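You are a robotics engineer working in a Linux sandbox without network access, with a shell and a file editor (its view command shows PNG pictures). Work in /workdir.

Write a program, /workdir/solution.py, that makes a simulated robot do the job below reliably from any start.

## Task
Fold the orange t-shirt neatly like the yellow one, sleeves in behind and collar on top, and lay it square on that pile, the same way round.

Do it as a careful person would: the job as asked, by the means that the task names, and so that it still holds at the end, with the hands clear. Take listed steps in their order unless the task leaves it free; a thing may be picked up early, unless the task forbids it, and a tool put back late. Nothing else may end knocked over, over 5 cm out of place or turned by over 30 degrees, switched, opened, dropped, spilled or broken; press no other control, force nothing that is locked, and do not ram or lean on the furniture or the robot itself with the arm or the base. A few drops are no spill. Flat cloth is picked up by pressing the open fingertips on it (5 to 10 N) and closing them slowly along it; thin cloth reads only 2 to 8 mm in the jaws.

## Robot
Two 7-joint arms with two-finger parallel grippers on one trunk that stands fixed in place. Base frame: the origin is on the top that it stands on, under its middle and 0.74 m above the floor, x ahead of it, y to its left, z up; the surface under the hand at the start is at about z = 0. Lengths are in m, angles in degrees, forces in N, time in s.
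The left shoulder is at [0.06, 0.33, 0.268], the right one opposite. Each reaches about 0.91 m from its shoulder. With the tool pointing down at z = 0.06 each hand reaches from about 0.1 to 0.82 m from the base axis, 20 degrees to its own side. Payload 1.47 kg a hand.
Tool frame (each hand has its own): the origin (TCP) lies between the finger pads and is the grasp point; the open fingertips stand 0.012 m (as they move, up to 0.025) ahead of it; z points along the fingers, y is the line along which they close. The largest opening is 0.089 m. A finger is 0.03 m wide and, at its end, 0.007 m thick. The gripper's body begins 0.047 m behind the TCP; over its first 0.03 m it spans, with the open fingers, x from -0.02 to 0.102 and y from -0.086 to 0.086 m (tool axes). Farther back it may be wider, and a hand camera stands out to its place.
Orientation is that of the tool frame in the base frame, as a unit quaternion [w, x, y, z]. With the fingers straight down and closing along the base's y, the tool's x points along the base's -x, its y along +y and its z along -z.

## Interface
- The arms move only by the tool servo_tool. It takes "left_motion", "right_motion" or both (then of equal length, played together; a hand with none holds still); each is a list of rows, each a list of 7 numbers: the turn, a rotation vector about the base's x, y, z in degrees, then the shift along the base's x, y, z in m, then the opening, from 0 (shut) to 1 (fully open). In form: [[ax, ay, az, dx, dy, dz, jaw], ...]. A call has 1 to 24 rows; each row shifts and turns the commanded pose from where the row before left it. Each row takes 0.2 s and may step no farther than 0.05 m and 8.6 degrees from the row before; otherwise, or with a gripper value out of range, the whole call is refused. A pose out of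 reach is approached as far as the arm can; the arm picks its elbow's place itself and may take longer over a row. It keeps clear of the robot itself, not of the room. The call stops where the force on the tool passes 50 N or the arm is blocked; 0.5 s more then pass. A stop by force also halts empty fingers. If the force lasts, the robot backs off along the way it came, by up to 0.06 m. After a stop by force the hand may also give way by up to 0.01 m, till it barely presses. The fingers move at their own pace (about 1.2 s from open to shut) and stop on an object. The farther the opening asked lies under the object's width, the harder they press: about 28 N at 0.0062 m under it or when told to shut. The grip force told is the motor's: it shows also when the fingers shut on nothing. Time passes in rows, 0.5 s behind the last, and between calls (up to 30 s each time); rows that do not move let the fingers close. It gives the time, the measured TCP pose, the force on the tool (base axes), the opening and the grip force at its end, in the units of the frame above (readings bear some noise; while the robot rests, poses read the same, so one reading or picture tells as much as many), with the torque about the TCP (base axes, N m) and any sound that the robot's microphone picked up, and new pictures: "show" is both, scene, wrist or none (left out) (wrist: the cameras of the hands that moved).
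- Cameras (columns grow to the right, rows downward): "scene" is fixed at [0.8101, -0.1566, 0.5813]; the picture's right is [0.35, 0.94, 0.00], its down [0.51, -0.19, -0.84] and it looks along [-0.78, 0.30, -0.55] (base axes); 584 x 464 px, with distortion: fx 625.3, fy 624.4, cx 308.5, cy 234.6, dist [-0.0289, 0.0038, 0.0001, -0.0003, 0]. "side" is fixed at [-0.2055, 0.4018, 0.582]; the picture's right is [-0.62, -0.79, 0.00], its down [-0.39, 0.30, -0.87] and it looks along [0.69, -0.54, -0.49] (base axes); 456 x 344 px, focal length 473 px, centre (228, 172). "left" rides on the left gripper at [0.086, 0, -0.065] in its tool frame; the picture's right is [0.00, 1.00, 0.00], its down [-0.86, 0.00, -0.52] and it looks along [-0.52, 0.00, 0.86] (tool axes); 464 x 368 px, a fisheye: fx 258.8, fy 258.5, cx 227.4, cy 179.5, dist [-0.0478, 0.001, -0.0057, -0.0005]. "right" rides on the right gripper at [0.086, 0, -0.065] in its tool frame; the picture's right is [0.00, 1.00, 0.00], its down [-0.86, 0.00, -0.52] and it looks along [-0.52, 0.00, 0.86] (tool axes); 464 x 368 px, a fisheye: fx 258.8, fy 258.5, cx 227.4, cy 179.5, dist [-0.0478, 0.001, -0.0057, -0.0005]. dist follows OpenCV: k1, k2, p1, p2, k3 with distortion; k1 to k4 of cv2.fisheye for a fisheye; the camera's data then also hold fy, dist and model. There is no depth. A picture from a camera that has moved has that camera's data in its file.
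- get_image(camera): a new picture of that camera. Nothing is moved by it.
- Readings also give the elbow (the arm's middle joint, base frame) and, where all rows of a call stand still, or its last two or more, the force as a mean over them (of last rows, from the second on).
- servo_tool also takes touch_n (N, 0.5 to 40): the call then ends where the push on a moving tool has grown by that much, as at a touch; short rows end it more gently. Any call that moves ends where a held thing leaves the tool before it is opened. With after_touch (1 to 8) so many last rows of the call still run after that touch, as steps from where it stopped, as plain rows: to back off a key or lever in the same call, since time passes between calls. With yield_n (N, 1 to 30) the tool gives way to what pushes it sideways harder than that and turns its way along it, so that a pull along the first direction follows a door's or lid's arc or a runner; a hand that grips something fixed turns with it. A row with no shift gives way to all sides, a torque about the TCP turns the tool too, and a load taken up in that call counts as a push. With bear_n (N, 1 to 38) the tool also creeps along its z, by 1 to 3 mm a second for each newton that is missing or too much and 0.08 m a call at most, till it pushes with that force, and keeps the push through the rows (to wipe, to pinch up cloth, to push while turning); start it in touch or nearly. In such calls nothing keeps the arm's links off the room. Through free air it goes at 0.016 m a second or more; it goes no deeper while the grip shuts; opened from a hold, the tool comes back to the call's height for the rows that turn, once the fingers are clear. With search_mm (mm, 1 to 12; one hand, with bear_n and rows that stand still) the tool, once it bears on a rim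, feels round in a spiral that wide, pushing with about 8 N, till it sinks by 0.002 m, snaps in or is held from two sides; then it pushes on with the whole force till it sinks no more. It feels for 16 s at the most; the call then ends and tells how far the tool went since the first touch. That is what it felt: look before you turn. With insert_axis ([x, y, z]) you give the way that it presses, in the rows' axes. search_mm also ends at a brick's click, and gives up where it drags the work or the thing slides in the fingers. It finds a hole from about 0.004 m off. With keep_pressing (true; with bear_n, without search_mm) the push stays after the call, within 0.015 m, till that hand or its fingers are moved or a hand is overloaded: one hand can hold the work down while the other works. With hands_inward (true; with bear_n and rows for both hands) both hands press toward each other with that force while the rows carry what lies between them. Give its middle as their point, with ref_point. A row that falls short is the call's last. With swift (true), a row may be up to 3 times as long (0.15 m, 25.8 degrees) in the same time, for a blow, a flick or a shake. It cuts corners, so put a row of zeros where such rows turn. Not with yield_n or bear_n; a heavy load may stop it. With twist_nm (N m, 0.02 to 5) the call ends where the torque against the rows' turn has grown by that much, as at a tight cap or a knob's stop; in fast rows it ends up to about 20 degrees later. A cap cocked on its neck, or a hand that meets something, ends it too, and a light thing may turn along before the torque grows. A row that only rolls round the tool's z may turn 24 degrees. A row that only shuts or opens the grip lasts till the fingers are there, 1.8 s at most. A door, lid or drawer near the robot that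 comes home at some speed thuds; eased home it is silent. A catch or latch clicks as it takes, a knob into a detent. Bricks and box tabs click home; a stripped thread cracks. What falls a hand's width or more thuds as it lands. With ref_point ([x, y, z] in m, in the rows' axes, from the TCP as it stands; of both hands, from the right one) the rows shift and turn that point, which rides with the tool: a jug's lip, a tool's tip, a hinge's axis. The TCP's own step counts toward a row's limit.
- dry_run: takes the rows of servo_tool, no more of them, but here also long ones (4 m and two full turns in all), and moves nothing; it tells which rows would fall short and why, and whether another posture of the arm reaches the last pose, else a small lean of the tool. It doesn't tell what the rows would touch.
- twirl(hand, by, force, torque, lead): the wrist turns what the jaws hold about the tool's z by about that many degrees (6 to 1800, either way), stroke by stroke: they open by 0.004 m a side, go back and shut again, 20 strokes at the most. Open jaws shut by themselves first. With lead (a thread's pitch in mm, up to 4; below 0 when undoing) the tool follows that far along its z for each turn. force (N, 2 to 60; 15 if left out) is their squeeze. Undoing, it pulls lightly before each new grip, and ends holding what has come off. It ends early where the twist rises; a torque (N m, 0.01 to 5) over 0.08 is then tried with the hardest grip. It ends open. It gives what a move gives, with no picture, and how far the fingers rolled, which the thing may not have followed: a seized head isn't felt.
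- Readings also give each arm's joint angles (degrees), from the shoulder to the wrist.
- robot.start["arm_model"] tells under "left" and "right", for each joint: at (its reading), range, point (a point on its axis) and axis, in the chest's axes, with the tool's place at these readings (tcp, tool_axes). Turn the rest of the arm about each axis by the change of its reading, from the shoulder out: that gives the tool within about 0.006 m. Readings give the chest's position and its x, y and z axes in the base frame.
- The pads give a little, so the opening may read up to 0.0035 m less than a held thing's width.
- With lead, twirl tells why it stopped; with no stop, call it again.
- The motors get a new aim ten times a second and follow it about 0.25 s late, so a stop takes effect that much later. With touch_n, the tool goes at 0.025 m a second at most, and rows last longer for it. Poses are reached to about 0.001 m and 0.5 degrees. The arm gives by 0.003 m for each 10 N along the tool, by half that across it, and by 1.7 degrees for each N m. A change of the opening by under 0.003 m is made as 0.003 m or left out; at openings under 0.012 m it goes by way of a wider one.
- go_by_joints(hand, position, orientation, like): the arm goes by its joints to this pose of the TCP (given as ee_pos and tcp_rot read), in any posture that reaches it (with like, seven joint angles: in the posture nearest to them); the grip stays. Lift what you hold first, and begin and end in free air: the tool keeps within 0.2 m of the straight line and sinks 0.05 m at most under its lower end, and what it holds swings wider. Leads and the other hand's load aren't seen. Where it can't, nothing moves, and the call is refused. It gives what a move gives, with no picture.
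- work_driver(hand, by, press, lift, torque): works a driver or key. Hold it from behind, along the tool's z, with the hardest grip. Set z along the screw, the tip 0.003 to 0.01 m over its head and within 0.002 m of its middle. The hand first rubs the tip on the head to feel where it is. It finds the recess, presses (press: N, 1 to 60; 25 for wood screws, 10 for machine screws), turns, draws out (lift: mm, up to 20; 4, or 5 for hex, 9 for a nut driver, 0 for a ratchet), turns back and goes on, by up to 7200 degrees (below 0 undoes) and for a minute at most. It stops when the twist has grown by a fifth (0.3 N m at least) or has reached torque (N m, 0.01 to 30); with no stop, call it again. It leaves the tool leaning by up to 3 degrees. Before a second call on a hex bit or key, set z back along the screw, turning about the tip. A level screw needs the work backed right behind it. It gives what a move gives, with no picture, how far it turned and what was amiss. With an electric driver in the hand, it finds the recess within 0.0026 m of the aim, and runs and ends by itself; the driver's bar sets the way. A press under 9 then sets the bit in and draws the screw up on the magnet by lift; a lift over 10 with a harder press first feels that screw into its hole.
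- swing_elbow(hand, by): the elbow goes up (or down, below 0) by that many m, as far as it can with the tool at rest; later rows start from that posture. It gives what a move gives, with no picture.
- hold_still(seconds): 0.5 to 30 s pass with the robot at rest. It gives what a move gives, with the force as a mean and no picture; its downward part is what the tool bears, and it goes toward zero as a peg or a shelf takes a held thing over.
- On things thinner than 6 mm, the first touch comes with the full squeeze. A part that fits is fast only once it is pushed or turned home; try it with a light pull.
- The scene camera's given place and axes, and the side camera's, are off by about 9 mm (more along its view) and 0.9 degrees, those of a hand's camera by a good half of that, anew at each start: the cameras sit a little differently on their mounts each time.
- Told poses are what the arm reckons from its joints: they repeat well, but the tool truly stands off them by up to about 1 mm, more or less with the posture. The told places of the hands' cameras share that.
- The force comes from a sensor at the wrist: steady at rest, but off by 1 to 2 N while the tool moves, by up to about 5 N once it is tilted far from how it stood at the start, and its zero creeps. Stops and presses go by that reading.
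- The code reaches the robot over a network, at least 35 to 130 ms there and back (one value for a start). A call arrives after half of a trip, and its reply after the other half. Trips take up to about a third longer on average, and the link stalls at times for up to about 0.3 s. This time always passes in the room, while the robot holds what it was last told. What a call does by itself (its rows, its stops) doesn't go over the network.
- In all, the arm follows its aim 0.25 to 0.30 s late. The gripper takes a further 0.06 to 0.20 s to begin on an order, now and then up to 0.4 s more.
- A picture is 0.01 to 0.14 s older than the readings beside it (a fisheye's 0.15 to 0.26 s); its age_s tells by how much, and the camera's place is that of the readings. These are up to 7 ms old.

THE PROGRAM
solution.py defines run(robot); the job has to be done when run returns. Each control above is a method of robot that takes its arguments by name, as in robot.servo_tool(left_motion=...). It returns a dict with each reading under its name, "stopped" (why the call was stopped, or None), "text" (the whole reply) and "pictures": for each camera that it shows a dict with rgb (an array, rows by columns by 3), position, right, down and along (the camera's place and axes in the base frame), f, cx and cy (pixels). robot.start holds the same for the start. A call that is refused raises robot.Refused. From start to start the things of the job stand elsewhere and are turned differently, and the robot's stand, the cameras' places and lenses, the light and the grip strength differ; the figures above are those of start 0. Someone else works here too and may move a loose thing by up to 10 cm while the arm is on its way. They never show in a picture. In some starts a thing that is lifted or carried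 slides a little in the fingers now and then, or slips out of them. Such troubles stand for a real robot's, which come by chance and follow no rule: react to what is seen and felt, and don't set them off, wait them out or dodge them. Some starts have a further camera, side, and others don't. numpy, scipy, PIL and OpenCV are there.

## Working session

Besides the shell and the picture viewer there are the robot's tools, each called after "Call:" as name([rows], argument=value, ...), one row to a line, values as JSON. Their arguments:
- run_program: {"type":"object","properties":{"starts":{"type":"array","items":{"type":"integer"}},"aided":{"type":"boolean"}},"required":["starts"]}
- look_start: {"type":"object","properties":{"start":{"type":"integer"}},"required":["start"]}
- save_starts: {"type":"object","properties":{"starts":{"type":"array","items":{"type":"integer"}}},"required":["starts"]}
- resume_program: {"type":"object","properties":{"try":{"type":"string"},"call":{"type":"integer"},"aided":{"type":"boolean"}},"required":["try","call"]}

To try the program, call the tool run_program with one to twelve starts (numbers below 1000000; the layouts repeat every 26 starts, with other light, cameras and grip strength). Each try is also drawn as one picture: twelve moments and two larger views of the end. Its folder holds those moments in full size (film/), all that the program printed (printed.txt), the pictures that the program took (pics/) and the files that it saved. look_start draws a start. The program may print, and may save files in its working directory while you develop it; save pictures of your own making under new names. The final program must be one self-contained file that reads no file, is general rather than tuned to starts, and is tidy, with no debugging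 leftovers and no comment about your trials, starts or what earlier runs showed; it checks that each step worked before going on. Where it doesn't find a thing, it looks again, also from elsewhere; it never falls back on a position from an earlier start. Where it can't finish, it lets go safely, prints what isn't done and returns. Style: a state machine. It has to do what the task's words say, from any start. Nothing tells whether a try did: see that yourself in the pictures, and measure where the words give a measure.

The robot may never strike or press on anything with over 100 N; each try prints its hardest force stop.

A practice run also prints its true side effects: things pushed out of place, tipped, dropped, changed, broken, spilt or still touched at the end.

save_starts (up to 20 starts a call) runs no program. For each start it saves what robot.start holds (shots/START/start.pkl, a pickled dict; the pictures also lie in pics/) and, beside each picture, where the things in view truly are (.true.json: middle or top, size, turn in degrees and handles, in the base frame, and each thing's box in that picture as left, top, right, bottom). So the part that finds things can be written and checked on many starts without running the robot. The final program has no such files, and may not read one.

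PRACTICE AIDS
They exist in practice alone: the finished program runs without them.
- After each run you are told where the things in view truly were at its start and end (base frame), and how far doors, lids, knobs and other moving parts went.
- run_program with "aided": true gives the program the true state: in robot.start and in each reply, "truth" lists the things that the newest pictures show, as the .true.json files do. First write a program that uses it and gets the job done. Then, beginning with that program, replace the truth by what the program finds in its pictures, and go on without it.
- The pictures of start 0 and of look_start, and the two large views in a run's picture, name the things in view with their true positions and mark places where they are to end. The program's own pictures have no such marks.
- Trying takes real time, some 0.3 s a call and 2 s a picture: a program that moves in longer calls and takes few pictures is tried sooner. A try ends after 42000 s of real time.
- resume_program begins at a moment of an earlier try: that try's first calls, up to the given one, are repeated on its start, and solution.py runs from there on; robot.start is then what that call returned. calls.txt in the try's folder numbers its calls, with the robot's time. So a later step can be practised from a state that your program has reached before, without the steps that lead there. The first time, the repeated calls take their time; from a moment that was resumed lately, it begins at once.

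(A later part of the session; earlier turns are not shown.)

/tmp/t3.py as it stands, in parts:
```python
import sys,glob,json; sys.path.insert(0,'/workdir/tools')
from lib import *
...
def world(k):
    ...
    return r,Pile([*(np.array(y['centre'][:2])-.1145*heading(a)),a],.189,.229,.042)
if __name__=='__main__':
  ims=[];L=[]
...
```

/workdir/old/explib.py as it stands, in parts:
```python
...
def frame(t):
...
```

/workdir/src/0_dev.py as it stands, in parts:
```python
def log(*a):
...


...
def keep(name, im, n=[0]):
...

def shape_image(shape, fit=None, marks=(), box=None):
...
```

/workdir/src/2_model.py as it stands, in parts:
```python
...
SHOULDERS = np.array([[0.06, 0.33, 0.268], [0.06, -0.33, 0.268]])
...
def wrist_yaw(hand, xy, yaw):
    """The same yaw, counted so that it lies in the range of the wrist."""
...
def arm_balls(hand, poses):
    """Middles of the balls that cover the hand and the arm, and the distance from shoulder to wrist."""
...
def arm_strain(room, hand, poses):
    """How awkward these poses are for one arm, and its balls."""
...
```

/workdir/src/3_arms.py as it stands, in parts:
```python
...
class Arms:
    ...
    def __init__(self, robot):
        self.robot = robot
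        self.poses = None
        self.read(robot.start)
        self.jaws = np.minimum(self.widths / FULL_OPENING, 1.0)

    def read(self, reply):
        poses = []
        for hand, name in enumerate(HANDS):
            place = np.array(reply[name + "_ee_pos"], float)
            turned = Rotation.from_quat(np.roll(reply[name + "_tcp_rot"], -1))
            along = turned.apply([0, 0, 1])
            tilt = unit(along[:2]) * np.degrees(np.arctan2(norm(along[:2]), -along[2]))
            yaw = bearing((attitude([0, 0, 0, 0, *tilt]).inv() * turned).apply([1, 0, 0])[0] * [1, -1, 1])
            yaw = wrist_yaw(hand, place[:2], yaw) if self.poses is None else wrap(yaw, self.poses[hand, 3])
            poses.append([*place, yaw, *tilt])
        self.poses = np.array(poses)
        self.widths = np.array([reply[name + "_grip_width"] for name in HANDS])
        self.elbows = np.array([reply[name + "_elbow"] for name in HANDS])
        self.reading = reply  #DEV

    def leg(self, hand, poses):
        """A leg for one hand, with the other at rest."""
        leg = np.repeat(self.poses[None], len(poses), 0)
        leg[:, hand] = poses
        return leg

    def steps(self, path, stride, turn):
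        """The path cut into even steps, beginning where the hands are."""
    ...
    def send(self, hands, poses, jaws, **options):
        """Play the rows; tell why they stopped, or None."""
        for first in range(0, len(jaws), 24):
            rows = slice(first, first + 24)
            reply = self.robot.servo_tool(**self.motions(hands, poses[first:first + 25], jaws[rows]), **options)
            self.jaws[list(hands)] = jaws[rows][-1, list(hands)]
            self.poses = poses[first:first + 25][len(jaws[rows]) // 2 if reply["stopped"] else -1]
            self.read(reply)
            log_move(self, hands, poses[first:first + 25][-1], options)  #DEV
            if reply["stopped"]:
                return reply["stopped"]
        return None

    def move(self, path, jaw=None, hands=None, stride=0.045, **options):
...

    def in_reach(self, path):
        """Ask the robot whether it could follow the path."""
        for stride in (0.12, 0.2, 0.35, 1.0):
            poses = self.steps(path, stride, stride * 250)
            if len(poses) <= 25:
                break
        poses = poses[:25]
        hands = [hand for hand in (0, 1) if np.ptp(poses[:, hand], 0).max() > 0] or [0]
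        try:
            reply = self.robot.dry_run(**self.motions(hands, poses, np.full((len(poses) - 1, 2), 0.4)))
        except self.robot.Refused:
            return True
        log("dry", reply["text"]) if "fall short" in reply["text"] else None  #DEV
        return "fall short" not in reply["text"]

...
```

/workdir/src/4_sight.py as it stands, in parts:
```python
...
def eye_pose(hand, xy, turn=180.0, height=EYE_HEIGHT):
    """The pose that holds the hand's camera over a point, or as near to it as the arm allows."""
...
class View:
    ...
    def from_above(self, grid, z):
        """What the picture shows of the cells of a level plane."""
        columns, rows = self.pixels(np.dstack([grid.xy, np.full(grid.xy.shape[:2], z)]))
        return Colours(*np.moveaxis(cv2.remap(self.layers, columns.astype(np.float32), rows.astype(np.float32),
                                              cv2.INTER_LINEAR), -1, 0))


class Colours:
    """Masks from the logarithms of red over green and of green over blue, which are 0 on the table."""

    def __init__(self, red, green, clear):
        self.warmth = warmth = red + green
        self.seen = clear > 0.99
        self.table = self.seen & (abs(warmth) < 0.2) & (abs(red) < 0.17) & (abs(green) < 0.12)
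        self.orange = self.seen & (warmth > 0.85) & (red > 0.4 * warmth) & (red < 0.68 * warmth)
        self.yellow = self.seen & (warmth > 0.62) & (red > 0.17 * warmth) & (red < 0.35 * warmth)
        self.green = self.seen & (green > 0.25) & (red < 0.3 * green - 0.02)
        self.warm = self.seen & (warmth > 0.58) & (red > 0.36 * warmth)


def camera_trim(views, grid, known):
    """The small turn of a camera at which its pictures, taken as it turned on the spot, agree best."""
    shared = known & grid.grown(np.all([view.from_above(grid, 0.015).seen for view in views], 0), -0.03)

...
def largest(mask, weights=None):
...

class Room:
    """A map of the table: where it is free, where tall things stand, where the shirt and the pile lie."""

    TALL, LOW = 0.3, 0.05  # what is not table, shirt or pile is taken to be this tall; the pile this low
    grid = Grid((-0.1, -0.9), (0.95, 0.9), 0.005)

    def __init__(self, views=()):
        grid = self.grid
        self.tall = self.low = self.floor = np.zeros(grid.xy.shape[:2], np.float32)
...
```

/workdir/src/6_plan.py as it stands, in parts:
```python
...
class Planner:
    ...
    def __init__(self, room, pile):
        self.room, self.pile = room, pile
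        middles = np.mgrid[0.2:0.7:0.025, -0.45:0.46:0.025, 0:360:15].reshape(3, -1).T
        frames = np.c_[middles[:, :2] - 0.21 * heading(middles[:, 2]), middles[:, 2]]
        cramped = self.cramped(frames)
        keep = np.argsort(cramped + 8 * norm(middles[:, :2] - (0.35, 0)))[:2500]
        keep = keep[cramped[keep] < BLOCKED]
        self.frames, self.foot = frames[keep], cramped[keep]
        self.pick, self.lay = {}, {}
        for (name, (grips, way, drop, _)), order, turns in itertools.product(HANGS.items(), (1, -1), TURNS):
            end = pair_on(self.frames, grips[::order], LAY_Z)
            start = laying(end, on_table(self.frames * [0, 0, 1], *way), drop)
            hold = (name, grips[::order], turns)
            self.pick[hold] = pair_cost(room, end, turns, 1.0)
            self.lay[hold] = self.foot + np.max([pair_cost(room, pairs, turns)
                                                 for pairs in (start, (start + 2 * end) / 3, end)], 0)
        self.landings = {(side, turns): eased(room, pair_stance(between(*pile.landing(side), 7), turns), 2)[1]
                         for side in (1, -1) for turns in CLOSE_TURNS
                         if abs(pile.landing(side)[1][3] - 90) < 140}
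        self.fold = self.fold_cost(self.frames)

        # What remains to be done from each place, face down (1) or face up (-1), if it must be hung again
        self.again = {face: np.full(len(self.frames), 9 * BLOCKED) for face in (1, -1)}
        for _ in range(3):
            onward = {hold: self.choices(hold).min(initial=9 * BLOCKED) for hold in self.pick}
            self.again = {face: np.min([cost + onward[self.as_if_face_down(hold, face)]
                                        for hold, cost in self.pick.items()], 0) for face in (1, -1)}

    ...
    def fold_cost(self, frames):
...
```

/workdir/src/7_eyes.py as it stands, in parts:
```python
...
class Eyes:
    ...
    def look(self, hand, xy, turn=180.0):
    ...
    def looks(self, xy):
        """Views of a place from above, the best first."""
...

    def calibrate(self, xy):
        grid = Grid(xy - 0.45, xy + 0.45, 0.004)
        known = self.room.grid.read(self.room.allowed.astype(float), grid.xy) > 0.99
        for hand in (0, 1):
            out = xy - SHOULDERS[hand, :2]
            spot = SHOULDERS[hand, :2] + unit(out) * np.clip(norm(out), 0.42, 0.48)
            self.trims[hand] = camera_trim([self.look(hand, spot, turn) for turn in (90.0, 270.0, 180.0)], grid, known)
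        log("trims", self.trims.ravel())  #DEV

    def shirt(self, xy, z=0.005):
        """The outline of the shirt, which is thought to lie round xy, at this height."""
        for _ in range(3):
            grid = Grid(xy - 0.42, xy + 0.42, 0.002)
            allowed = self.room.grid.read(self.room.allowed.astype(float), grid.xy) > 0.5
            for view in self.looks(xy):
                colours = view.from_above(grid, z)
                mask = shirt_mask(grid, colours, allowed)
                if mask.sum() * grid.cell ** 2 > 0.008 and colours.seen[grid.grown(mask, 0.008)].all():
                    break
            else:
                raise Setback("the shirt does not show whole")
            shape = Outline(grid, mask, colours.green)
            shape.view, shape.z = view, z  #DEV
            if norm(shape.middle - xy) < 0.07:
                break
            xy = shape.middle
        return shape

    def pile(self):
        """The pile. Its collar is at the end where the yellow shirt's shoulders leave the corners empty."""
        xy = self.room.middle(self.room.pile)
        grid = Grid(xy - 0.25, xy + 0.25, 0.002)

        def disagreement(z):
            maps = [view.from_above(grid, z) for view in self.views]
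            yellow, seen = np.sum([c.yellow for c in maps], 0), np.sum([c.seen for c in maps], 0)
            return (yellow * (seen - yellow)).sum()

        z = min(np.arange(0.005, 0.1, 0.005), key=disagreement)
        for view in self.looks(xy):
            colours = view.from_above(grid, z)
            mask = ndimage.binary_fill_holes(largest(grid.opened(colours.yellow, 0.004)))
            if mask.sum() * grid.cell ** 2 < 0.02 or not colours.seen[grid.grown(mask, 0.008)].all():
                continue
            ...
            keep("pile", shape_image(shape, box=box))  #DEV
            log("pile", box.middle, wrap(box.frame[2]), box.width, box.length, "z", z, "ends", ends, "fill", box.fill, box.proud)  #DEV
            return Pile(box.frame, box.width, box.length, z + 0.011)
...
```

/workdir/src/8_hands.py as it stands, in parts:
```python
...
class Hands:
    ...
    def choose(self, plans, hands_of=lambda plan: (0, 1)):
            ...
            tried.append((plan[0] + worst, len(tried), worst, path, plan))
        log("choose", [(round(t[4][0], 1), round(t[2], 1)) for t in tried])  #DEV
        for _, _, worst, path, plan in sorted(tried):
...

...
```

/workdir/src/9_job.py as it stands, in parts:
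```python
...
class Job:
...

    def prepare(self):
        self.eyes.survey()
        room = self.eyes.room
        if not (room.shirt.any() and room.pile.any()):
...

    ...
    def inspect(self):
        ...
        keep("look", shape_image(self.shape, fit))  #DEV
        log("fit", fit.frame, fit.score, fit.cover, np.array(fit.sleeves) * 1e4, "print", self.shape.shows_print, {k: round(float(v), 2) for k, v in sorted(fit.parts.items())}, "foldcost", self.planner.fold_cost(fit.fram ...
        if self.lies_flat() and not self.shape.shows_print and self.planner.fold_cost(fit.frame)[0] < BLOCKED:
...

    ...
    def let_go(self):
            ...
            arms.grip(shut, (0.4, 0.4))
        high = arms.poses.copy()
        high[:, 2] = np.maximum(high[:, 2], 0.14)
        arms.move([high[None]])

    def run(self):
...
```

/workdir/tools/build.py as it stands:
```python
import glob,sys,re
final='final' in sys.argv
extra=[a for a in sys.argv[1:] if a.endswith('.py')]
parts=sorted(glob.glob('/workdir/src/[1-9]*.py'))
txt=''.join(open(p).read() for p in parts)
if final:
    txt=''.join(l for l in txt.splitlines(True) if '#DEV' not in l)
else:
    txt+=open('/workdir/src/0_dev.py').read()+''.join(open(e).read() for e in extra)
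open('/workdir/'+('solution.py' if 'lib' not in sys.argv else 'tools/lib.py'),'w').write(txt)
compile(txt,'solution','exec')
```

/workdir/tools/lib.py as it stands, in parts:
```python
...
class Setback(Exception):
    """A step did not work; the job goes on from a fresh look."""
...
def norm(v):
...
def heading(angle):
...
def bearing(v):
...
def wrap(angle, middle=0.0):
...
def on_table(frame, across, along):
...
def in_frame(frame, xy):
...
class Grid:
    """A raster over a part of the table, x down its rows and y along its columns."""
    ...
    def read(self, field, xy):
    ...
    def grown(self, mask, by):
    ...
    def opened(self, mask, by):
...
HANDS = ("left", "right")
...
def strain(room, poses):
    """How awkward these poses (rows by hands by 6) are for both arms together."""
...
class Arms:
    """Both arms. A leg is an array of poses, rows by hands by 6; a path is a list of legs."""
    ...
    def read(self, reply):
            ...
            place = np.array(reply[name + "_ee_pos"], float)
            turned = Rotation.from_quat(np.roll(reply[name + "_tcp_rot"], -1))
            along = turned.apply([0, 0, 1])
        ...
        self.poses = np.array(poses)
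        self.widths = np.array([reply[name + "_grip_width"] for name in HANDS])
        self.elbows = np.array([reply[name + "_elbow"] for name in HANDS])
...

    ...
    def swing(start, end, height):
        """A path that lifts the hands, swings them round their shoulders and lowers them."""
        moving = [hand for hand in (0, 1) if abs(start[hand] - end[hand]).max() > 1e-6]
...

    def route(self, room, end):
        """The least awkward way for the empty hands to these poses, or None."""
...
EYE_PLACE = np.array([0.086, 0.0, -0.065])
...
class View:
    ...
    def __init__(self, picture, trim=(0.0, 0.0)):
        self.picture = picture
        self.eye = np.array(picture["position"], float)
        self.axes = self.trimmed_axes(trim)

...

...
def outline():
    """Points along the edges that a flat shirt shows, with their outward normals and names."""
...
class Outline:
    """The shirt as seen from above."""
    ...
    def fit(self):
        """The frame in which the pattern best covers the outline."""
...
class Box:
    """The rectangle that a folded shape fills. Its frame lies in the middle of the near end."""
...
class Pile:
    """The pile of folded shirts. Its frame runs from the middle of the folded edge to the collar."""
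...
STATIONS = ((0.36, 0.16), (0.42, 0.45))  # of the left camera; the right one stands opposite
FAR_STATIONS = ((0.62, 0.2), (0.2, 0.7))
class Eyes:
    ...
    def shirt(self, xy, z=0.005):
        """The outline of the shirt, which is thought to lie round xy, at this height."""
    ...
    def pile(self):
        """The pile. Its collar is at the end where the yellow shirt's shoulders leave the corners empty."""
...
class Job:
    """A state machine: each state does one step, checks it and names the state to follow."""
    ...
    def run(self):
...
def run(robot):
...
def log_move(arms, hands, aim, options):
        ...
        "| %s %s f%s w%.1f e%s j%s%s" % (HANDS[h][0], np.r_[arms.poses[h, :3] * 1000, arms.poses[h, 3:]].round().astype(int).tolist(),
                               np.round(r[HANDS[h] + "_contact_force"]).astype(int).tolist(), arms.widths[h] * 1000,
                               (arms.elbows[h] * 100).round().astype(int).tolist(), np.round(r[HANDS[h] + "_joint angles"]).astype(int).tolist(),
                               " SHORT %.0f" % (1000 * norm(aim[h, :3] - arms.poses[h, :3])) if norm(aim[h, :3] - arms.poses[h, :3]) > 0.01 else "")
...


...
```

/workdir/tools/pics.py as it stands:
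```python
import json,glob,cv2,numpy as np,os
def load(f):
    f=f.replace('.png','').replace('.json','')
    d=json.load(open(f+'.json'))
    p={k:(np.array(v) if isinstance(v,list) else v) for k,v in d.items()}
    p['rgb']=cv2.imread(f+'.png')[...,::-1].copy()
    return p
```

```bash
cd /workdir; cp /tmp/t3.py tools/world.py; cat > tools/mock.py <<'E'
"""kinematic mock with an ideal cloth: python tools/mock.py layouts..."""
import sys,os,time,traceback; sys.path.insert(0,'/workdir/tools')
import lib; from lib import *
from world import world
from pics import load
import glob,pickle
os.makedirs('/tmp/mock',exist_ok=True); os.chdir('/tmp/mock')
G=Grid((-0.4,-1.2),(1.3,1.2),0.002)
PIC=load('/workdir/runs/005_start0/pics/002_left')
r_,c_=np.indices((368,464)); u=(c_-PIC['cx'])/PIC['f']; v=(r_-PIC['cy'])/PIC['fy']; rd=np.hypot(u,v)+1e-9
th=np.linspace(0,1.4,300); T=np.interp(rd,th*np.polyval([*PIC['dist'][::-1],1],th**2),th)
RAY=np.dstack([u/rd*np.sin(T),v/rd*np.sin(T),np.cos(T)])
def poly(im,xy,col): cv2.fillPoly(im,[np.round((xy-G.low)/G.cell)[:,::-1].astype(np.int32)],col)
class Mock:
    class Refused(Exception): pass
    def __init__(s,k):
        s.room,s.pile=world(k); st=pickle.load(open(f'/workdir/shots/{k}/start.pkl','rb'))
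        s.pos=[np.array(st[h+'_ee_pos'],float) for h in HANDS]; s.rot=[Rotation.from_quat(np.roll(st[h+'_tcp_rot'],-1)) for h in HANDS]
        s.w=[.089,.089]; s.t=0; s.start=s.reply(); R=s.room
        s.base=np.zeros((*G.xy.shape[:2],3),np.uint8); s.base[:]=(120,140,155)
        s.base[(R.grid.read(R.floor,G.xy)<0)&(R.grid.read(R.low,G.xy)>0)]=(150,140,120); s.base[(abs(G.xy[...,1])>.89)|(G.xy[...,0]>.94)|(G.xy[...,0]<-.1)]=(150,140,120)
        P=s.pile; w=P.width/2; L=P.length
        s.base[R.grid.read(R.low,G.xy)<-.004]=(220,220,220)
        poly(s.base,on_table(P.frame,np.array([w,w,.04,0,-.04,-w,-w]),np.array([0,L-.02,L,L-.012,L,L-.02,0])),(200,170,70))
        s.heap=R.grid.read(R.shirt.astype(float),G.xy)>.5; s.shirt=None; s.worst=0
    def reply(s,**k):
        d={'stopped':None,'text':'every row is in reach','time_s':s.t,**k}
        for i,h in enumerate(HANDS):
            d.update({h+'_ee_pos':s.pos[i].copy(),h+'_tcp_rot':np.roll(s.rot[i].as_quat(),1),h+'_grip_width':s.w[i],h+'_elbow':np.array([0,0,.6]),h+'_contact_force':[0,0,0],h+'_joint angles':[0]})
        return d
    def servo_tool(s,swift=False,touch_n=None,bear_n=None,**k):
        for i,h in enumerate(HANDS):
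            rows=k.get(h+'_motion',[])
            assert len(rows)<=24
            for r in rows[:2] if touch_n else rows:
                assert norm(np.array(r[3:6]))<=(.15 if swift else .05) and norm(np.array(r[:3]))<=(25.8 if swift else 8.6) and 0<=r[6]<=1,r
                s.pos[i]=s.pos[i]+r[3:6]; s.rot[i]=Rotation.from_rotvec(r[:3],degrees=True)*s.rot[i]; s.w[i]=max(r[6]*.089,.004)
        s.t+=.5+.2*max(len(k.get(h+'_motion',[])) for h in HANDS)
        return s.reply(stopped='touch' if touch_n else None)
    def dry_run(s,**k): return s.reply()
    def get_image(s,camera):
        i=HANDS.index(camera); A=s.rot[i].apply([[0,1,0],[-.857,0,-.515],[-.515,0,.857]]); e=s.pos[i]+s.rot[i].apply(EYE_PLACE)
        im=s.base.copy()
        if s.shirt is None: im[s.heap]=(200,110,60)
        else:
            poly(im,s.shirt,(200,110,60))
            if s.green is not None: poly(im,s.green,(60,100,60))
        d=RAY@A; xy=e[:2]+d[...,:2]*((.012-e[2])/np.minimum(d[...,2],-.01))[...,None]; ix=((xy-G.low)/G.cell).astype(np.float32)
        return s.reply(pictures={camera:{**PIC,'rgb':cv2.remap(im,ix[...,1],ix[...,0],1),'position':e,'right':A[0],'down':A[1],'along':A[2]}})
FLAT=[(.152,0),(.152,.235),(.195,.25),(.2,.3),(.17,.35),(.14,.372),(.061,.403),(.05,.42),(.03,.409)]
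def sym(l,r=None): return np.array(l+[(-a,b) for a,b in (r or l)[::-1]])
STRIP=[(.094,0),(.094,.39)]+FLAT[-3:]
def trial(k,face0=1):
    m=Mock(k); j=Job(m); ev=[]; st={'face':face0,'n':0}
    hang=j.hands.hang
    def put(frame,pts,green=False):
        m.shirt=on_table(frame,*pts.T); m.green=on_table(frame,np.array([.05,.05,-.05,-.05]),np.array([.2,.26,.26,.2])) if green else None
    def h(plans,**kw):
        ch=j.hands.choose; got={}
        def c(*a):
            r=ch(*a); got['p']=r; return r
        j.hands.choose=c
        try: name,s,e=hang(plans,**kw)
        finally: j.hands.choose=ch
        worst=strain(j.eyes.room,np.concatenate(got['p'][0])).max()
        way=bearing(e[:2]-s[:2]); ev.append(f'{name}:{worst:.0f}')
        if 'widest' not in kw: put(m.pile.frame,sym([(.094,0),(.094,.229)])); return name,s,e
        pk=got['p'][0][0][-1]; st['n']+=1
        if st['n']>1:
            w0=pk[:,:2].mean(0)-m.shirt.mean(0); cr=lambda a,b:np.sign(a[0]*b[1]-a[1]*b[0])
            st['face']*=cr(w0,pk[0,:2]-pk[1,:2])*cr(heading(way),heading(e[3]))
        if st['n']==1: put([*e[:2],way+180],np.array([(.13,0),(.12,.4),(-.1,.36),(-.13,0)]),st['face']<0); return name,s,e
        if name in('hem',None): fr=[*(e[:2]+.016*heading(way)),way+180]
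        elif name=='shoulders': fr=[*(e[:2]-.355*heading(way)),way]
        else:
            sd=np.sign(in_frame(j.fit.frame,pk[:,:2].mean(0))[0])*(1 if j.shape.shows_print==(st['face']<0) else -1); a=way-90*sd
            fr=[*(e[:2]-.135*heading(way)-.185*heading(a)),a]
        put(np.array(fr),sym(FLAT if name=='shoulders' else FLAT[:2]+[(.152,.36)]+FLAT[5:]),st['face']<0); return name,s,e
    j.hands.hang=h
    f1,f2=j.hands.fold_with_one,j.hands.fold_with_both
    def one(*a,**kw):
        f1(*a,**kw); ev.append('f')
        if len(j.flaps)==1: put(j.frame,sym(STRIP))
    def two(*a,**kw):
        f2(*a,**kw); ev.append('half'); put(j.frame,sym([(.094,.2)]+STRIP[1:]))
    j.hands.fold_with_one,j.hands.fold_with_both=one,two
    lg=lib.log
    def l(*a):
        if a[0]=='SETBACK': ev.append('!'+str(a[1])[:12])
        if a[0]=='STATE': ev.append('|') if a[1]=='check' else 0
        lg(*a)
    lib.log=l; lib.MOST_SETBACKS=1; lib.MOST_HANGS=6; t=time.time()
    try: j.run()
    except Exception: traceback.print_exc()
    lib.log=lg
    print(k,face0,'%.0fs sim %.0f'%(time.time()-t,m.t),*ev,flush=True)
if __name__=='__main__':
    if os.path.exists('log.txt'): os.remove('log.txt')
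    for a in sys.argv[1:]: trial(int(a.strip('u')),-1 if 'u' in a else 1)
E
python tools/mock.py 4; grep -v "^  mv\|pic" /tmp/mock/log.txt | cut -c1-220 | head -60
```

```text
4 1 0s sim 13 !no free way  !no free way 
STATE prepare 0
SETBACK no free way for the hands
STATE prepare 7.1
SETBACK no free way for the hands
```

```bash
cd /workdir; cat > /tmp/d.py <<'E'
import sys; sys.path.insert(0,'/workdir/tools')
from mock import *
np.set_printoptions(precision=2,suppress=True,linewidth=200)
m=Mock(4); a=Arms(m); R=Room()
print(a.poses)
for x,y in STATIONS+FAR_STATIONS:
    p=np.array([eye_pose(h,np.array([x,s*y])) for h,s in enumerate((1,-1))]); print(p,strain(R,p[None]),[arm_strain(R,h,p[h][None])[0] for h in (0,1)], arm_balls(0,p[:1])[0][0][-5:])
E
python /tmp/d.py; cat /tmp/mock/log.txt | cut -c1-200
```

```text
[[ 0.46 -0.01  0.31  0.11  0.    0.  ]
 [ 0.33 -0.42  0.35  0.    0.    0.  ]]
[[  0.32   0.18   0.49 150.46  10.68  -6.05]
 [  0.32  -0.18   0.49 209.54  10.68   6.05]] [0.71] [array([0.35]), array([0.35])] [[ 0.21  0.25  0.72]
 [ 0.12  0.3   0.66]
 [ 0.03  0.34  0.6 ]
 [-0.05  0.39  0.54]
 [ 0.    0.36  0.4 ]]
[[  0.36   0.43   0.49 198.43  16.13   5.38]
 [  0.36  -0.43   0.49 161.57  16.13  -5.38]] [0.83] [array([0.42]), array([0.42])] [[ 0.22  0.38  0.71]
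 [ 0.13  0.35  0.65]
 [ 0.03  0.32  0.59]
 [-0.07  0.29  0.53]
 [-0.    0.31  0.4 ]]
[[  0.56   0.21   0.49 166.93  16.56  -3.84]
 [  0.56  -0.21   0.49 193.07  16.56   3.84]] [0.34] [array([0.17]), array([0.17])] [[0.42 0.25 0.71]
 [0.31 0.27 0.66]
 [0.21 0.3  0.61]
 [0.11 0.32 0.56]
 [0.08 0.32 0.42]]
[[  0.18   0.64   0.49 249.27   6.02  15.9 ]
 [  0.18  -0.64   0.49 110.73   6.02 -15.9 ]] [0.7] [array([0.35]), array([0.35])] [[0.13 0.51 0.71]
 [0.09 0.41 0.65]
 [0.05 0.31 0.6 ]
 [0.02 0.22 0.54]
 [0.04 0.27 0.4 ]]
STATE prepare 0
  mv t=3  swift | l [318, 184, 493, 150, 11, -6] f[0, 0, 0] w89.0 e[0, 0, 60] j[0] | r [318, -184, 493, 210, 11, 6] f[0, 0, 0] w89.0 e[0, 0, 60] j[0]
  mv t=4  swift | l [360, 430, 493, 198, 16, 5] f[0, 0, 0] w89.0 e[0, 0, 60] j[0] | r [360, -430, 493, 162, 16, -5] f[0, 0, 0] w89.0 e[0, 0, 60] j[0]
  pic 1 room
  mv t=7  swift | l [248, -116, 493, 15, -15, -9] f[0, 0, 0] w89.0 e[0, 0, 60] j[0] | r [306, -502, 400, 145, 0, 0] f[0, 0, 0] w89.0 e[0, 0, 60] j[0]
SETBACK no free way for the hands
STATE prepare 7.1
  mv t=9  swift | l [318, 184, 493, 150, 11, -6] f[0, 0, 0] w89.0 e[0, 0, 60] j[0] | r [318, -184, 493, 210, 11, 6] f[0, 0, 0] w89.0 e[0, 0, 60] j[0]
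  mv t=11  swift | l [360, 430, 493, 198, 16, 5] f[0, 0, 0] w89.0 e[0, 0, 60] j[0] | r [360, -430, 493, 162, 16, -5] f[0, 0, 0] w89.0 e[0, 0, 60] j[0]
  pic 2 room
  mv t=13  swift | l [248, -116, 493, 15, -15, -9] f[0, 0, 0] w89.0 e[0, 0, 60] j[0] | r [306, -502, 400, 145, 0, 0] f[0, 0, 0] w89.0 e[0, 0, 60] j[0]
SETBACK no free way for the hands
```

```bash
cd /workdir; python - <<'E'
p='src/7_eyes.py'; s=open(p).read()
a=s.index("    def calibrate"); b=s.index("    def shirt")
s=s[:a]+'''    def calibrate(self, xy):
        """Trim each camera by turning it over an easy spot from which it sees this place."""
        grid = Grid(xy - 0.45, xy + 0.45, 0.004)
        known = self.room.grid.read(self.room.allowed.astype(float), grid.xy) > 0.99
        turns = (90.0, 180.0, 270.0)
        for hand in (0, 1):
            def awkwardness(spot):
                poses = np.array([eye_pose(hand, spot, turn) for turn in turns])
                return arm_strain(self.room, hand, poses)[0].max() + 20 * norm(spot - xy)

            spot = min(SHOULDERS[hand, :2] + 0.46 * heading(np.arange(-60, 61, 6)), key=awkwardness)
            self.trims[hand] = camera_trim([self.look(hand, spot, turn) for turn in turns], grid, known)
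        log("trims", self.trims.ravel())  #DEV

'''+s[b:]
open(p,'w').write(s)
E
python tools/build.py lib; python tools/mock.py 4; grep -v "^  mv\|pic" /tmp/mock/log.txt | cut -c1-220 | head -70
```

```text
4 1 46s sim 183 None:0 None:1 shoulders:1 shoulders:0 shoulders:2 shoulders:2
STATE prepare 0
trims [0. 0. 0. 0.]
STATE inspect 16.0
pile [ 0.18  -0.531] -30.188 0.191 0.223 z 0.01 ends [np.int64(1147), np.int64(1013)] fill 1.0 [0.008 0.002 0.002 0.002]
fit [ 0.214 -0.259 83.364] 0.199 0.283 [0. 0.] print False {np.str_('hem+'): 0.0, np.str_('hem-'): 0.26, np.str_('neck+'): 0.0, np.str_('neck-'): 0.0, np.str_('shoulder+'): 0.0, np.str_('shoulder-'): 0.0, np.str_('side+'
STATE spread 22.2
choose [(np.float64(178.1), np.float64(0.2))]
taut 0.125
STATE inspect 40.7
pile [ 0.18  -0.531] -30.188 0.191 0.223 z 0.01 ends [np.int64(1147), np.int64(1013)] fill 1.0 [0.008 0.002 0.002 0.002]
fit [ 0.253 -0.168 62.861] 0.48 0.758 [0. 0.] print False {np.str_('hem+'): 0.57, np.str_('hem-'): 0.96, np.str_('neck+'): 0.43, np.str_('neck-'): 0.1, np.str_('shoulder+'): 0.08, np.str_('shoulder-'): 0.25, np.str_('sid
STATE spread 47.5
choose [(np.float64(181.0), np.float64(0.5))]
taut 0.219
STATE inspect 64.2
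pile [ 0.18  -0.531] -30.188 0.191 0.223 z 0.01 ends [np.int64(1147), np.int64(1013)] fill 1.0 [0.008 0.002 0.002 0.002]
fit [  0.309   0.181 284.903] 0.953 0.996 [0. 0.] print True {np.str_('hem+'): 0.96, np.str_('hem-'): 0.96, np.str_('neck+'): 0.89, np.str_('neck-'): 0.87, np.str_('shoulder+'): 0.95, np.str_('shoulder-'): 0.97, np.str_(
STATE spread 71.0
choose [(np.float64(158.2), np.float64(0.5))]
taut 0.132
STATE inspect 91.2
pile [ 0.18  -0.531] -30.188 0.191 0.223 z 0.01 ends [np.int64(1147), np.int64(1013)] fill 1.0 [0.008 0.002 0.002 0.002]
fit [  0.404   0.153 255.08 ] 0.957 0.997 [36.92 36.24] print False {np.str_('hem+'): 0.96, np.str_('hem-'): 0.96, np.str_('neck+'): 0.88, np.str_('neck-'): 0.9, np.str_('shoulder+'): 0.98, np.str_('shoulder-'): 0.95, np
STATE spread 100.0
choose [(np.float64(157.6), np.float64(0.2))]
taut 0.131
STATE inspect 117.1
pile [ 0.18  -0.531] -30.188 0.191 0.223 z 0.01 ends [np.int64(1147), np.int64(1013)] fill 1.0 [0.008 0.002 0.002 0.002]
fit [  0.324   0.184 270.07 ] 0.966 0.995 [38.56 36.88] print False {np.str_('hem+'): 0.99, np.str_('hem-'): 0.98, np.str_('neck+'): 0.92, np.str_('neck-'): 0.92, np.str_('shoulder+'): 0.96, np.str_('shoulder-'): 0.98, n
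STATE spread 125.3
choose [(np.float64(157.6), np.float64(1.6))]
taut 0.131
STATE inspect 145.0
pile [ 0.18  -0.531] -30.188 0.191 0.223 z 0.01 ends [np.int64(1147), np.int64(1013)] fill 1.0 [0.008 0.002 0.002 0.002]
fit [  0.324   0.184 270.07 ] 0.966 0.995 [38.56 36.88] print False {np.str_('hem+'): 0.99, np.str_('hem-'): 0.98, np.str_('neck+'): 0.92, np.str_('neck-'): 0.92, np.str_('shoulder+'): 0.96, np.str_('shoulder-'): 0.98, n
STATE spread 154.0
choose [(np.float64(157.6), np.float64(1.6))]
taut 0.131
STATE inspect 173.7
pile [ 0.18  -0.531] -30.188 0.191 0.223 z 0.01 ends [np.int64(1147), np.int64(1013)] fill 1.0 [0.008 0.002 0.002 0.002]
fit [  0.324   0.184 270.07 ] 0.966 0.995 [38.56 36.88] print False {np.str_('hem+'): 0.99, np.str_('hem-'): 0.98, np.str_('neck+'): 0.92, np.str_('neck-'): 0.92, np.str_('shoulder+'): 0.96, np.str_('shoulder-'): 0.98, n
```

```bash
cd /workdir; python - <<'E'
p='src/6_plan.py'; s=open(p).read()
s=s.replace('''        self.fold = self.fold_cost(self.frames)
''','''        easiest = min(self.landings.values())
        self.landings = {key: cost - easiest for key, cost in self.landings.items()}
        self.fold = self.fold_cost(self.frames)
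''')
open(p,'w').write(s)
p='src/9_job.py'; s=open(p).read()
s=s.replace("{k: round(float(v), 2) for k, v in sorted(fit.parts.items())}","np.array([v for k, v in sorted(fit.parts.items())]).round(1)")
open(p,'w').write(s)
p='src/8_hands.py'; s=open(p).read()
s=s.replace("[(round(t[4][0], 1), round(t[2], 1)) for t in tried]","np.array([(t[4][0], t[2]) for t in tried]).round(1).tolist()")
open(p,'w').write(s)
p='src/7_eyes.py'; s=open(p).read()
s=s.replace('"ends", ends','"ends", np.array(ends)')
open(p,'w').write(s)
E
python tools/build.py lib; export OMP_NUM_THREADS=1 OPENBLAS_NUM_THREADS=1; (python tools/mock.py 0 2u 3 5u 6 7u 8 9u 10 > /tmp/m1.txt 2>&1 &  python tools/mock.py 11u 12 13u 15 16u 17 18u 20 4u > /tmp/m2.txt 2>&1; wait); cat /tmp/m1.txt /tmp/m2.txt | cut -c1-200
```

```text
0 1 27s sim 179 None:0 None:0 shoulders:1 f f f f half None:1 |
2 -1 29s sim 181 None:0 None:1 shoulders:1 f f f f half None:1 |
3 1 29s sim 189 None:1 None:1 shoulders:1 f f f f half None:0 |
5 -1 22s sim 90 None:1 None:2 !the arms can !the arms can
6 1 39s sim 219 None:1 None:1 hem:0 shoulders:1 f f f f half None:0 |
7 -1 34s sim 179 None:0 None:1 shoulders:0 f f f f half None:2 |
8 1 30s sim 178 None:0 None:1 shoulders:1 f f f f half None:1 |
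9 -1 0s sim 0 !no free way  !no free way 
10 1 32s sim 212 None:1 None:2 hem:0 shoulders:0 f f f f half None:1 |
11 -1 18s sim 59 None:2 !the arms can !the arms can
12 1 0s sim 0 !no free way  !no free way 
13 -1 29s sim 170 None:1 None:2 hem:1 shoulders:0 !the shirt do !the shirt do
15 1 24s sim 112 None:1 None:2 !the shirt do !the shirt do
16 -1 36s sim 213 None:1 None:1 hem:0 shoulders:2 f f f f half None:1 |
17 1 35s sim 217 None:1 None:2 hem:1 shoulders:0 f f f f half None:1 |
18 -1 34s sim 174 None:1 None:2 hem:1 shoulders:0 !the shirt do !the shirt do
20 1 32s sim 211 None:1 None:1 hem:0 shoulders:0 f f f f half None:1 |
4 -1 32s sim 169 None:0 None:1 shoulders:2 f f f f half !the arms can !the arms can
```

```bash
cd /workdir; cat > /tmp/d.py <<'E'
import sys; sys.path.insert(0,'/workdir/tools')
from mock import *
np.set_printoptions(precision=2,suppress=True,linewidth=200)
for k in range(26):
    st=pickle.load(open(f'/workdir/shots/{k}/start.pkl','rb'))
    class R_: start=st
    a=Arms(R_); R=Room()
    p=np.array([eye_pose(h,np.array([.36,s*.16])) for h,s in enumerate((1,-1))])
    r=a.route(R,p)
    if r is None: print(k,a.poses[:,:4].ravel(),[a.poses[h,3]-bearing(a.poses[h,:2]-SHOULDERS[h,:2]) for h in (0,1)],strain(R,a.poses[None]),[arm_strain(R,h,a.poses[h][None])[0] for h in (0,1)],st['left_joint angles'],st['right_joint angles'])
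E
python /tmp/d.py; python tools/mock.py 13u; grep -v "^  mv" /tmp/mock/log.txt | cut -c1-200 | tail -12;  tail -12 /tmp/mock/log.txt | cut -c1-200
```

```text
9 [  0.38   0.09   0.3    0.     0.42  -0.2    0.3  360.  ] [np.float64(36.77291678045641), np.float64(340.4513469123423)] [313.4] [array([154.93]), array([158.47])] [48.2, -15.2, -10.0, 120.0, -2.8, 75.1, -140.7] [80.5, -32.8, -47.8, 123.6, -24.2, 80.6, -138.2]
12 [  0.44   0.46   0.27 360.     0.39   0.04   0.28 360.  ] [np.float64(340.78732818281435), np.float64(311.26913160683006)] [317.73] [array([159.29]), array([158.43])] [-68.3, -19.6, 43.3, 123.5, 14.0, 71.6, 148.7] [43.3, 4.1, 5.5, 104.0, -0.4, 71.9, -130.9]
19 [  0.39   0.05   0.3    0.     0.55  -0.33   0.3  359.77] [np.float64(40.4343107847473), np.float64(359.8293898306993)] [312.4] [array([156.17]), array([156.23])] [34.0, -9.3, 6.0, 114.5, 1.0, 74.7, -140.4] [106.3, -42.5, -79.2, 99.4, -41.6, 90.4, -149.2]
22 [  0.39   0.39   0.3   -0.11   0.51  -0.01   0.32 359.89] [np.float64(-10.019569107331652), np.float64(324.8959355144361)] [396.32] [array([274.88]), array([121.44])] [-40.0, -30.6, 23.7, 130.4, 12.1, 78.3, 158.1] [16.7, 15.9, 22.2, 82.9, -6.1, 82.2, -140.9]
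24 [  0.38   0.26   0.31   0.     0.39  -0.03   0.28 360.  ] [np.float64(12.713529841524169), np.float64(318.01278750418334)] [309.62] [array([151.18]), array([158.43])] [74.3, -44.6, -43.4, 129.2, -28.9, 86.8, -137.9] [38.8, -6.5, 3.0, 116.2, 0.4, 70.2, -138.4]
25 [  0.37   0.27   0.31   0.     0.46  -0.03   0.3  360.11] [np.float64(10.460179960381105), np.float64(323.3979030096358)] [306.59] [array([148.16]), array([158.43])] [38.9, -34.1, -21.6, 132.3, -12.0, 80.1, -157.1] [28.0, 4.2, 9.0, 100.6, -0.7, 75.2, -142.8]
13 -1 34s sim 170 None:1 None:2 hem:1 shoulders:0 !the shirt do !the shirt do
hang shoulders pick [ 0.52  -0.174  0.52  -0.426] start [ 0.16  -0.325  0.4   90.     0.125] end [ 0.52  -0.325  0.04  90.     0.125] (0, 0)
taut 0.131
STATE inspect 130.9
  pic 14 room
  pic 15 pile
pile [0.375 0.131] 171.835 0.19 0.223 z 0.01 ends [1028 1145] fill 1.0 [0.008 0.001 0.001 0.002]
SETBACK the shirt does not show whole
STATE inspect 150.8
  pic 16 room
  pic 17 pile
pile [0.375 0.131] 171.835 0.19 0.223 z 0.01 ends [1028 1145] fill 1.0 [0.008 0.001 0.001 0.002]
SETBACK the shirt does not show whole
  mv t=154  swift | l [360, 430, 493, 198, 16, 5] f[0, 0, 0] w89.0 e[0, 0, 60] j[0] | r [360, -430, 493, 162, 16, -5] f[0, 0, 0] w89.0 e[0, 0, 60] j[0]
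  pic 16 room
  mv t=156  swift | l [306, 502, 400, 215, 0, 0] f[0, 0, 0] w89.0 e[0, 0, 60] j[0] | r [340, 77, 493, 235, 10, 14] f[0, 0, 0] w89.0 e[0, 0, 60] j[0]
  pic 17 pile
pile [0.375 0.131] 171.835 0.19 0.223 z 0.01 ends [1028 1145] fill 1.0 [0.008 0.001 0.001 0.002]
  mv t=157  swift | r [357, -322, 493, 182, 12, 0] f[0, 0, 0] w89.0 e[0, 0, 60] j[0]
  mv t=160  swift | l [308, -191, 493, 115, 7, -15] f[0, 0, 0] w89.0 e[0, 0, 60] j[0] | r [306, -502, 400, 145, 0, 0] f[0, 0, 0] w89.0 e[0, 0, 60] j[0]
  mv t=162  swift | l [306, 502, 400, 215, 0, 0] f[0, 0, 0] w89.0 e[0, 0, 60] j[0] | r [397, -261, 493, 112, 6, -16] f[0, 0, 0] w89.0 e[0, 0, 60] j[0]
  mv t=165  swift | l [380, -203, 493, 45, -2, -29] f[0, 0, 0] w89.0 e[0, 0, 60] j[0] | r [306, -502, 400, 145, 0, 0] f[0, 0, 0] w89.0 e[0, 0, 60] j[0]
  mv t=167  swift | l [306, 502, 400, 215, 0, 0] f[0, 0, 0] w89.0 e[0, 0, 60] j[0] | r [400, -380, 493, 252, 5, 16] f[0, 0, 0] w89.0 e[0, 0, 60] j[0]
  mv t=170  swift | l [272, -254, 493, 185, 24, -17] f[0, 0, 0] w89.0 e[0, 0, 60] j[0] | r [306, -502, 400, 145, 0, 0] f[0, 0, 0] w89.0 e[0, 0, 60] j[0]
SETBACK the shirt does not show whole
```

```bash
cd /workdir; python - <<'E'
p='src/3_arms.py'; s=open(p).read()
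s=s.replace('''            yaw = wrist_yaw(hand, place[:2], yaw) if self.poses is None else wrap(yaw, self.poses[hand, 3])
''','''            wrist = (1 - 2 * hand) * reply[name + "_joint angles"][-1]
            yaw = wrap(yaw, bearing(place[:2] - SHOULDERS[hand, :2]) + 180 + wrist)
''').replace('''        self.poses = None
        self.read(robot.start)''','''        self.read(robot.start)''').replace('''            self.poses = poses[first:first + 25][len(jaws[rows]) // 2 if reply["stopped"] else -1]
''','')
s=s.replace('''    def in_reach(self, path):''','''    def rise(self, z):
        high = self.poses.copy()
        high[:, 2] = np.maximum(high[:, 2], z)
        self.move([high[None]])

    def in_reach(self, path):''')
s=s.replace('''    def leg(self, hand, poses):
        """A leg for one hand, with the other at rest."""
        leg = np.repeat(self.poses[None], len(poses), 0)
        leg[:, hand] = poses
        return leg

''','')
open(p,'w').write(s)
p='src/9_job.py'; s=open(p).read()
s=s.replace('''        high = arms.poses.copy()
        high[:, 2] = np.maximum(high[:, 2], 0.14)
        arms.move([high[None]])
''','''        arms.rise(0.14)
''').replace('''    def prepare(self):
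''','''    def prepare(self):
        self.arms.rise(0.38)
''')
open(p,'w').write(s)
p='src/4_sight.py'; s=open(p).read()
s=s.replace('''        return Colours(*np.moveaxis(cv2.remap(self.layers, columns.astype(np.float32), rows.astype(np.float32),
                                              cv2.INTER_LINEAR), -1, 0))
''','''        return Colours(cv2.remap(self.layers, columns.astype(np.float32), rows.astype(np.float32), cv2.INTER_LINEAR))
''').replace('''    def __init__(self, red, green, clear):
''','''    def __init__(self, layers):
        self.layers = layers
        red, green, clear = np.moveaxis(layers, -1, 0)
''').replace('''(red > 0.36 * warmth)

''','''(red > 0.36 * warmth)

    def completed(self, other):
        return Colours(np.where(self.seen[..., None], self.layers, other.layers))

''',1)
open(p,'w').write(s)
p='src/7_eyes.py'; s=open(p).read()
a=s.index("    def shirt(self"); b=s.index("    def pile(self")
s=s[:a]+'''    def outline(self, xy, z, mask_of, least_area):
        """The outline of a thing round xy at this height, from as many views as it takes to see it whole."""
        grid = Grid(xy - 0.42, xy + 0.42, 0.002)
        allowed = self.room.grid.read(self.room.allowed.astype(float), grid.xy) > 0.5
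        colours = None
        for view in self.looks(xy):
            first = view if colours is None else first  #DEV
            seen = view.from_above(grid, z)
            colours = colours.completed(seen) if colours else seen
            mask = mask_of(grid, colours, allowed)
            if mask.sum() * grid.cell ** 2 > least_area and colours.seen[grid.grown(mask, 0.008)].all():
                shape = Outline(grid, mask, colours.green)
                shape.view, shape.z = first, z  #DEV
                return shape
        raise Setback("a shirt does not show whole")

    def shirt(self, xy, z=0.005):
        shape = self.outline(xy, z, shirt_mask, 0.008)
        return shape if norm(shape.middle - xy) < 0.07 else self.outline(shape.middle, z, shirt_mask, 0.008)

'''+s[b:]
a=s.index("        for view in self.looks(xy):\n            colours = view.from_above(grid, z)\n            mask = ndimage")
s=s[:a]+'''        shape = self.outline(xy, z, yellow_mask, 0.02)
        longest = np.linalg.svd(shape.cells - shape.middle, full_matrices=False)[2][0]
        box = Box(shape, bearing(longest), 25)
        along = in_frame(box.frame, shape.cells)[1]
        ends = [(abs(along - end) < 0.012).sum() for end in (0.012, box.length - 0.012)]
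        if ends[0] < ends[1]:
            box = Box(shape, box.frame[2] + 180, 2)
        keep("pile", shape_image(shape, box=box))  #DEV
        log("pile", box.middle, wrap(box.frame[2]), box.width, box.length, "z", z, "ends", np.array(ends), "fill", box.fill, box.proud)  #DEV
        return Pile(box.frame, box.width, box.length, z + 0.011)
'''
open(p,'w').write(s)
p='src/4_sight.py'; s=open(p).read()
s=s.replace('''class Room:''','''def yellow_mask(grid, colours, allowed):
    return ndimage.binary_fill_holes(largest(grid.opened(colours.yellow & allowed, 0.004)))


class Room:''')
open(p,'w').write(s)
p='tools/mock.py'; s=open(p).read()
s=s.replace("s.w=[.089,.089];","s.j=[st[h+'_joint angles'][-1] for h in HANDS]; s.w=[.089,.089];").replace("'_joint angles':[0]","'_joint angles':[s.j[i]]")
s=s.replace("*s.rot[i]; s.w[i]=max(r[6]*.089,.004)","*s.rot[i]; s.w[i]=max(r[6]*.089,.004)\n                s.j[i]=wrap((1-2*i)*(bearing(-s.rot[i].apply([1,0,0]))-bearing(s.pos[i][:2]-SHOULDERS[i,:2])-180),s.j[i])")
open(p,'w').write(s)
E
python tools/build.py lib; export OMP_NUM_THREADS=1 OPENBLAS_NUM_THREADS=1; (python tools/mock.py 9u 12 13u > /tmp/m1.txt 2>&1 &  python tools/mock.py 15 18u 22 > /tmp/m2.txt 2>&1; wait); cat /tmp/m1.txt /tmp/m2.txt | cut -c1-200; python tools/mock.py 11u;  grep -v "^  mv\|pic" /tmp/mock/log.txt | cut -c1-200 | tail -14; python tools/build.py
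```

```text
9 -1 34s sim 181 None:0 None:1 shoulders:0 f f f f half None:1 |
12 1 39s sim 218 None:1 None:2 hem:1 shoulders:2 f f f f half None:1 |
13 -1 28s sim 231 None:1 None:2 hem:1 shoulders:0 f f f f half None:1 |
15 1 37s sim 228 None:1 None:2 hem:1 shoulders:2 f f f f half None:1 |
18 -1 31s sim 235 None:1 None:2 hem:1 shoulders:0 f f f f half None:2 |
22 1 15s sim 59 None:1 !the arms can !the arms can
11 -1 19s sim 60 None:2 !the arms can !the arms can
choose [[30.4, 2.3]]
taut 0.119
STATE inspect 45.0
pile [ 0.231 -0.034] -16.019 0.191 0.223 z 0.01 ends [1142 1009] fill 0.999 [0.009 0.001 0.001 0.002]
fit [ 0.264  0.107 79.337] 0.474 0.758 [0. 0.] print True [0.3 0.9 0.7 0.2 0.  0.4 0.  1. ] foldcost 214.542
STATE spread 52.6
choose [[30.8, 171.1], [30.8, 171.1]]
SETBACK the arms cannot make this move
STATE inspect 52.6
pile [ 0.231 -0.034] -16.019 0.191 0.223 z 0.01 ends [1142 1009] fill 0.999 [0.009 0.001 0.001 0.002]
fit [ 0.264  0.107 79.337] 0.474 0.758 [0. 0.] print True [0.3 0.9 0.7 0.2 0.  0.4 0.  1. ] foldcost 214.542
STATE spread 59.6
choose [[30.8, 171.1], [30.8, 171.1]]
SETBACK the arms cannot make this move
```

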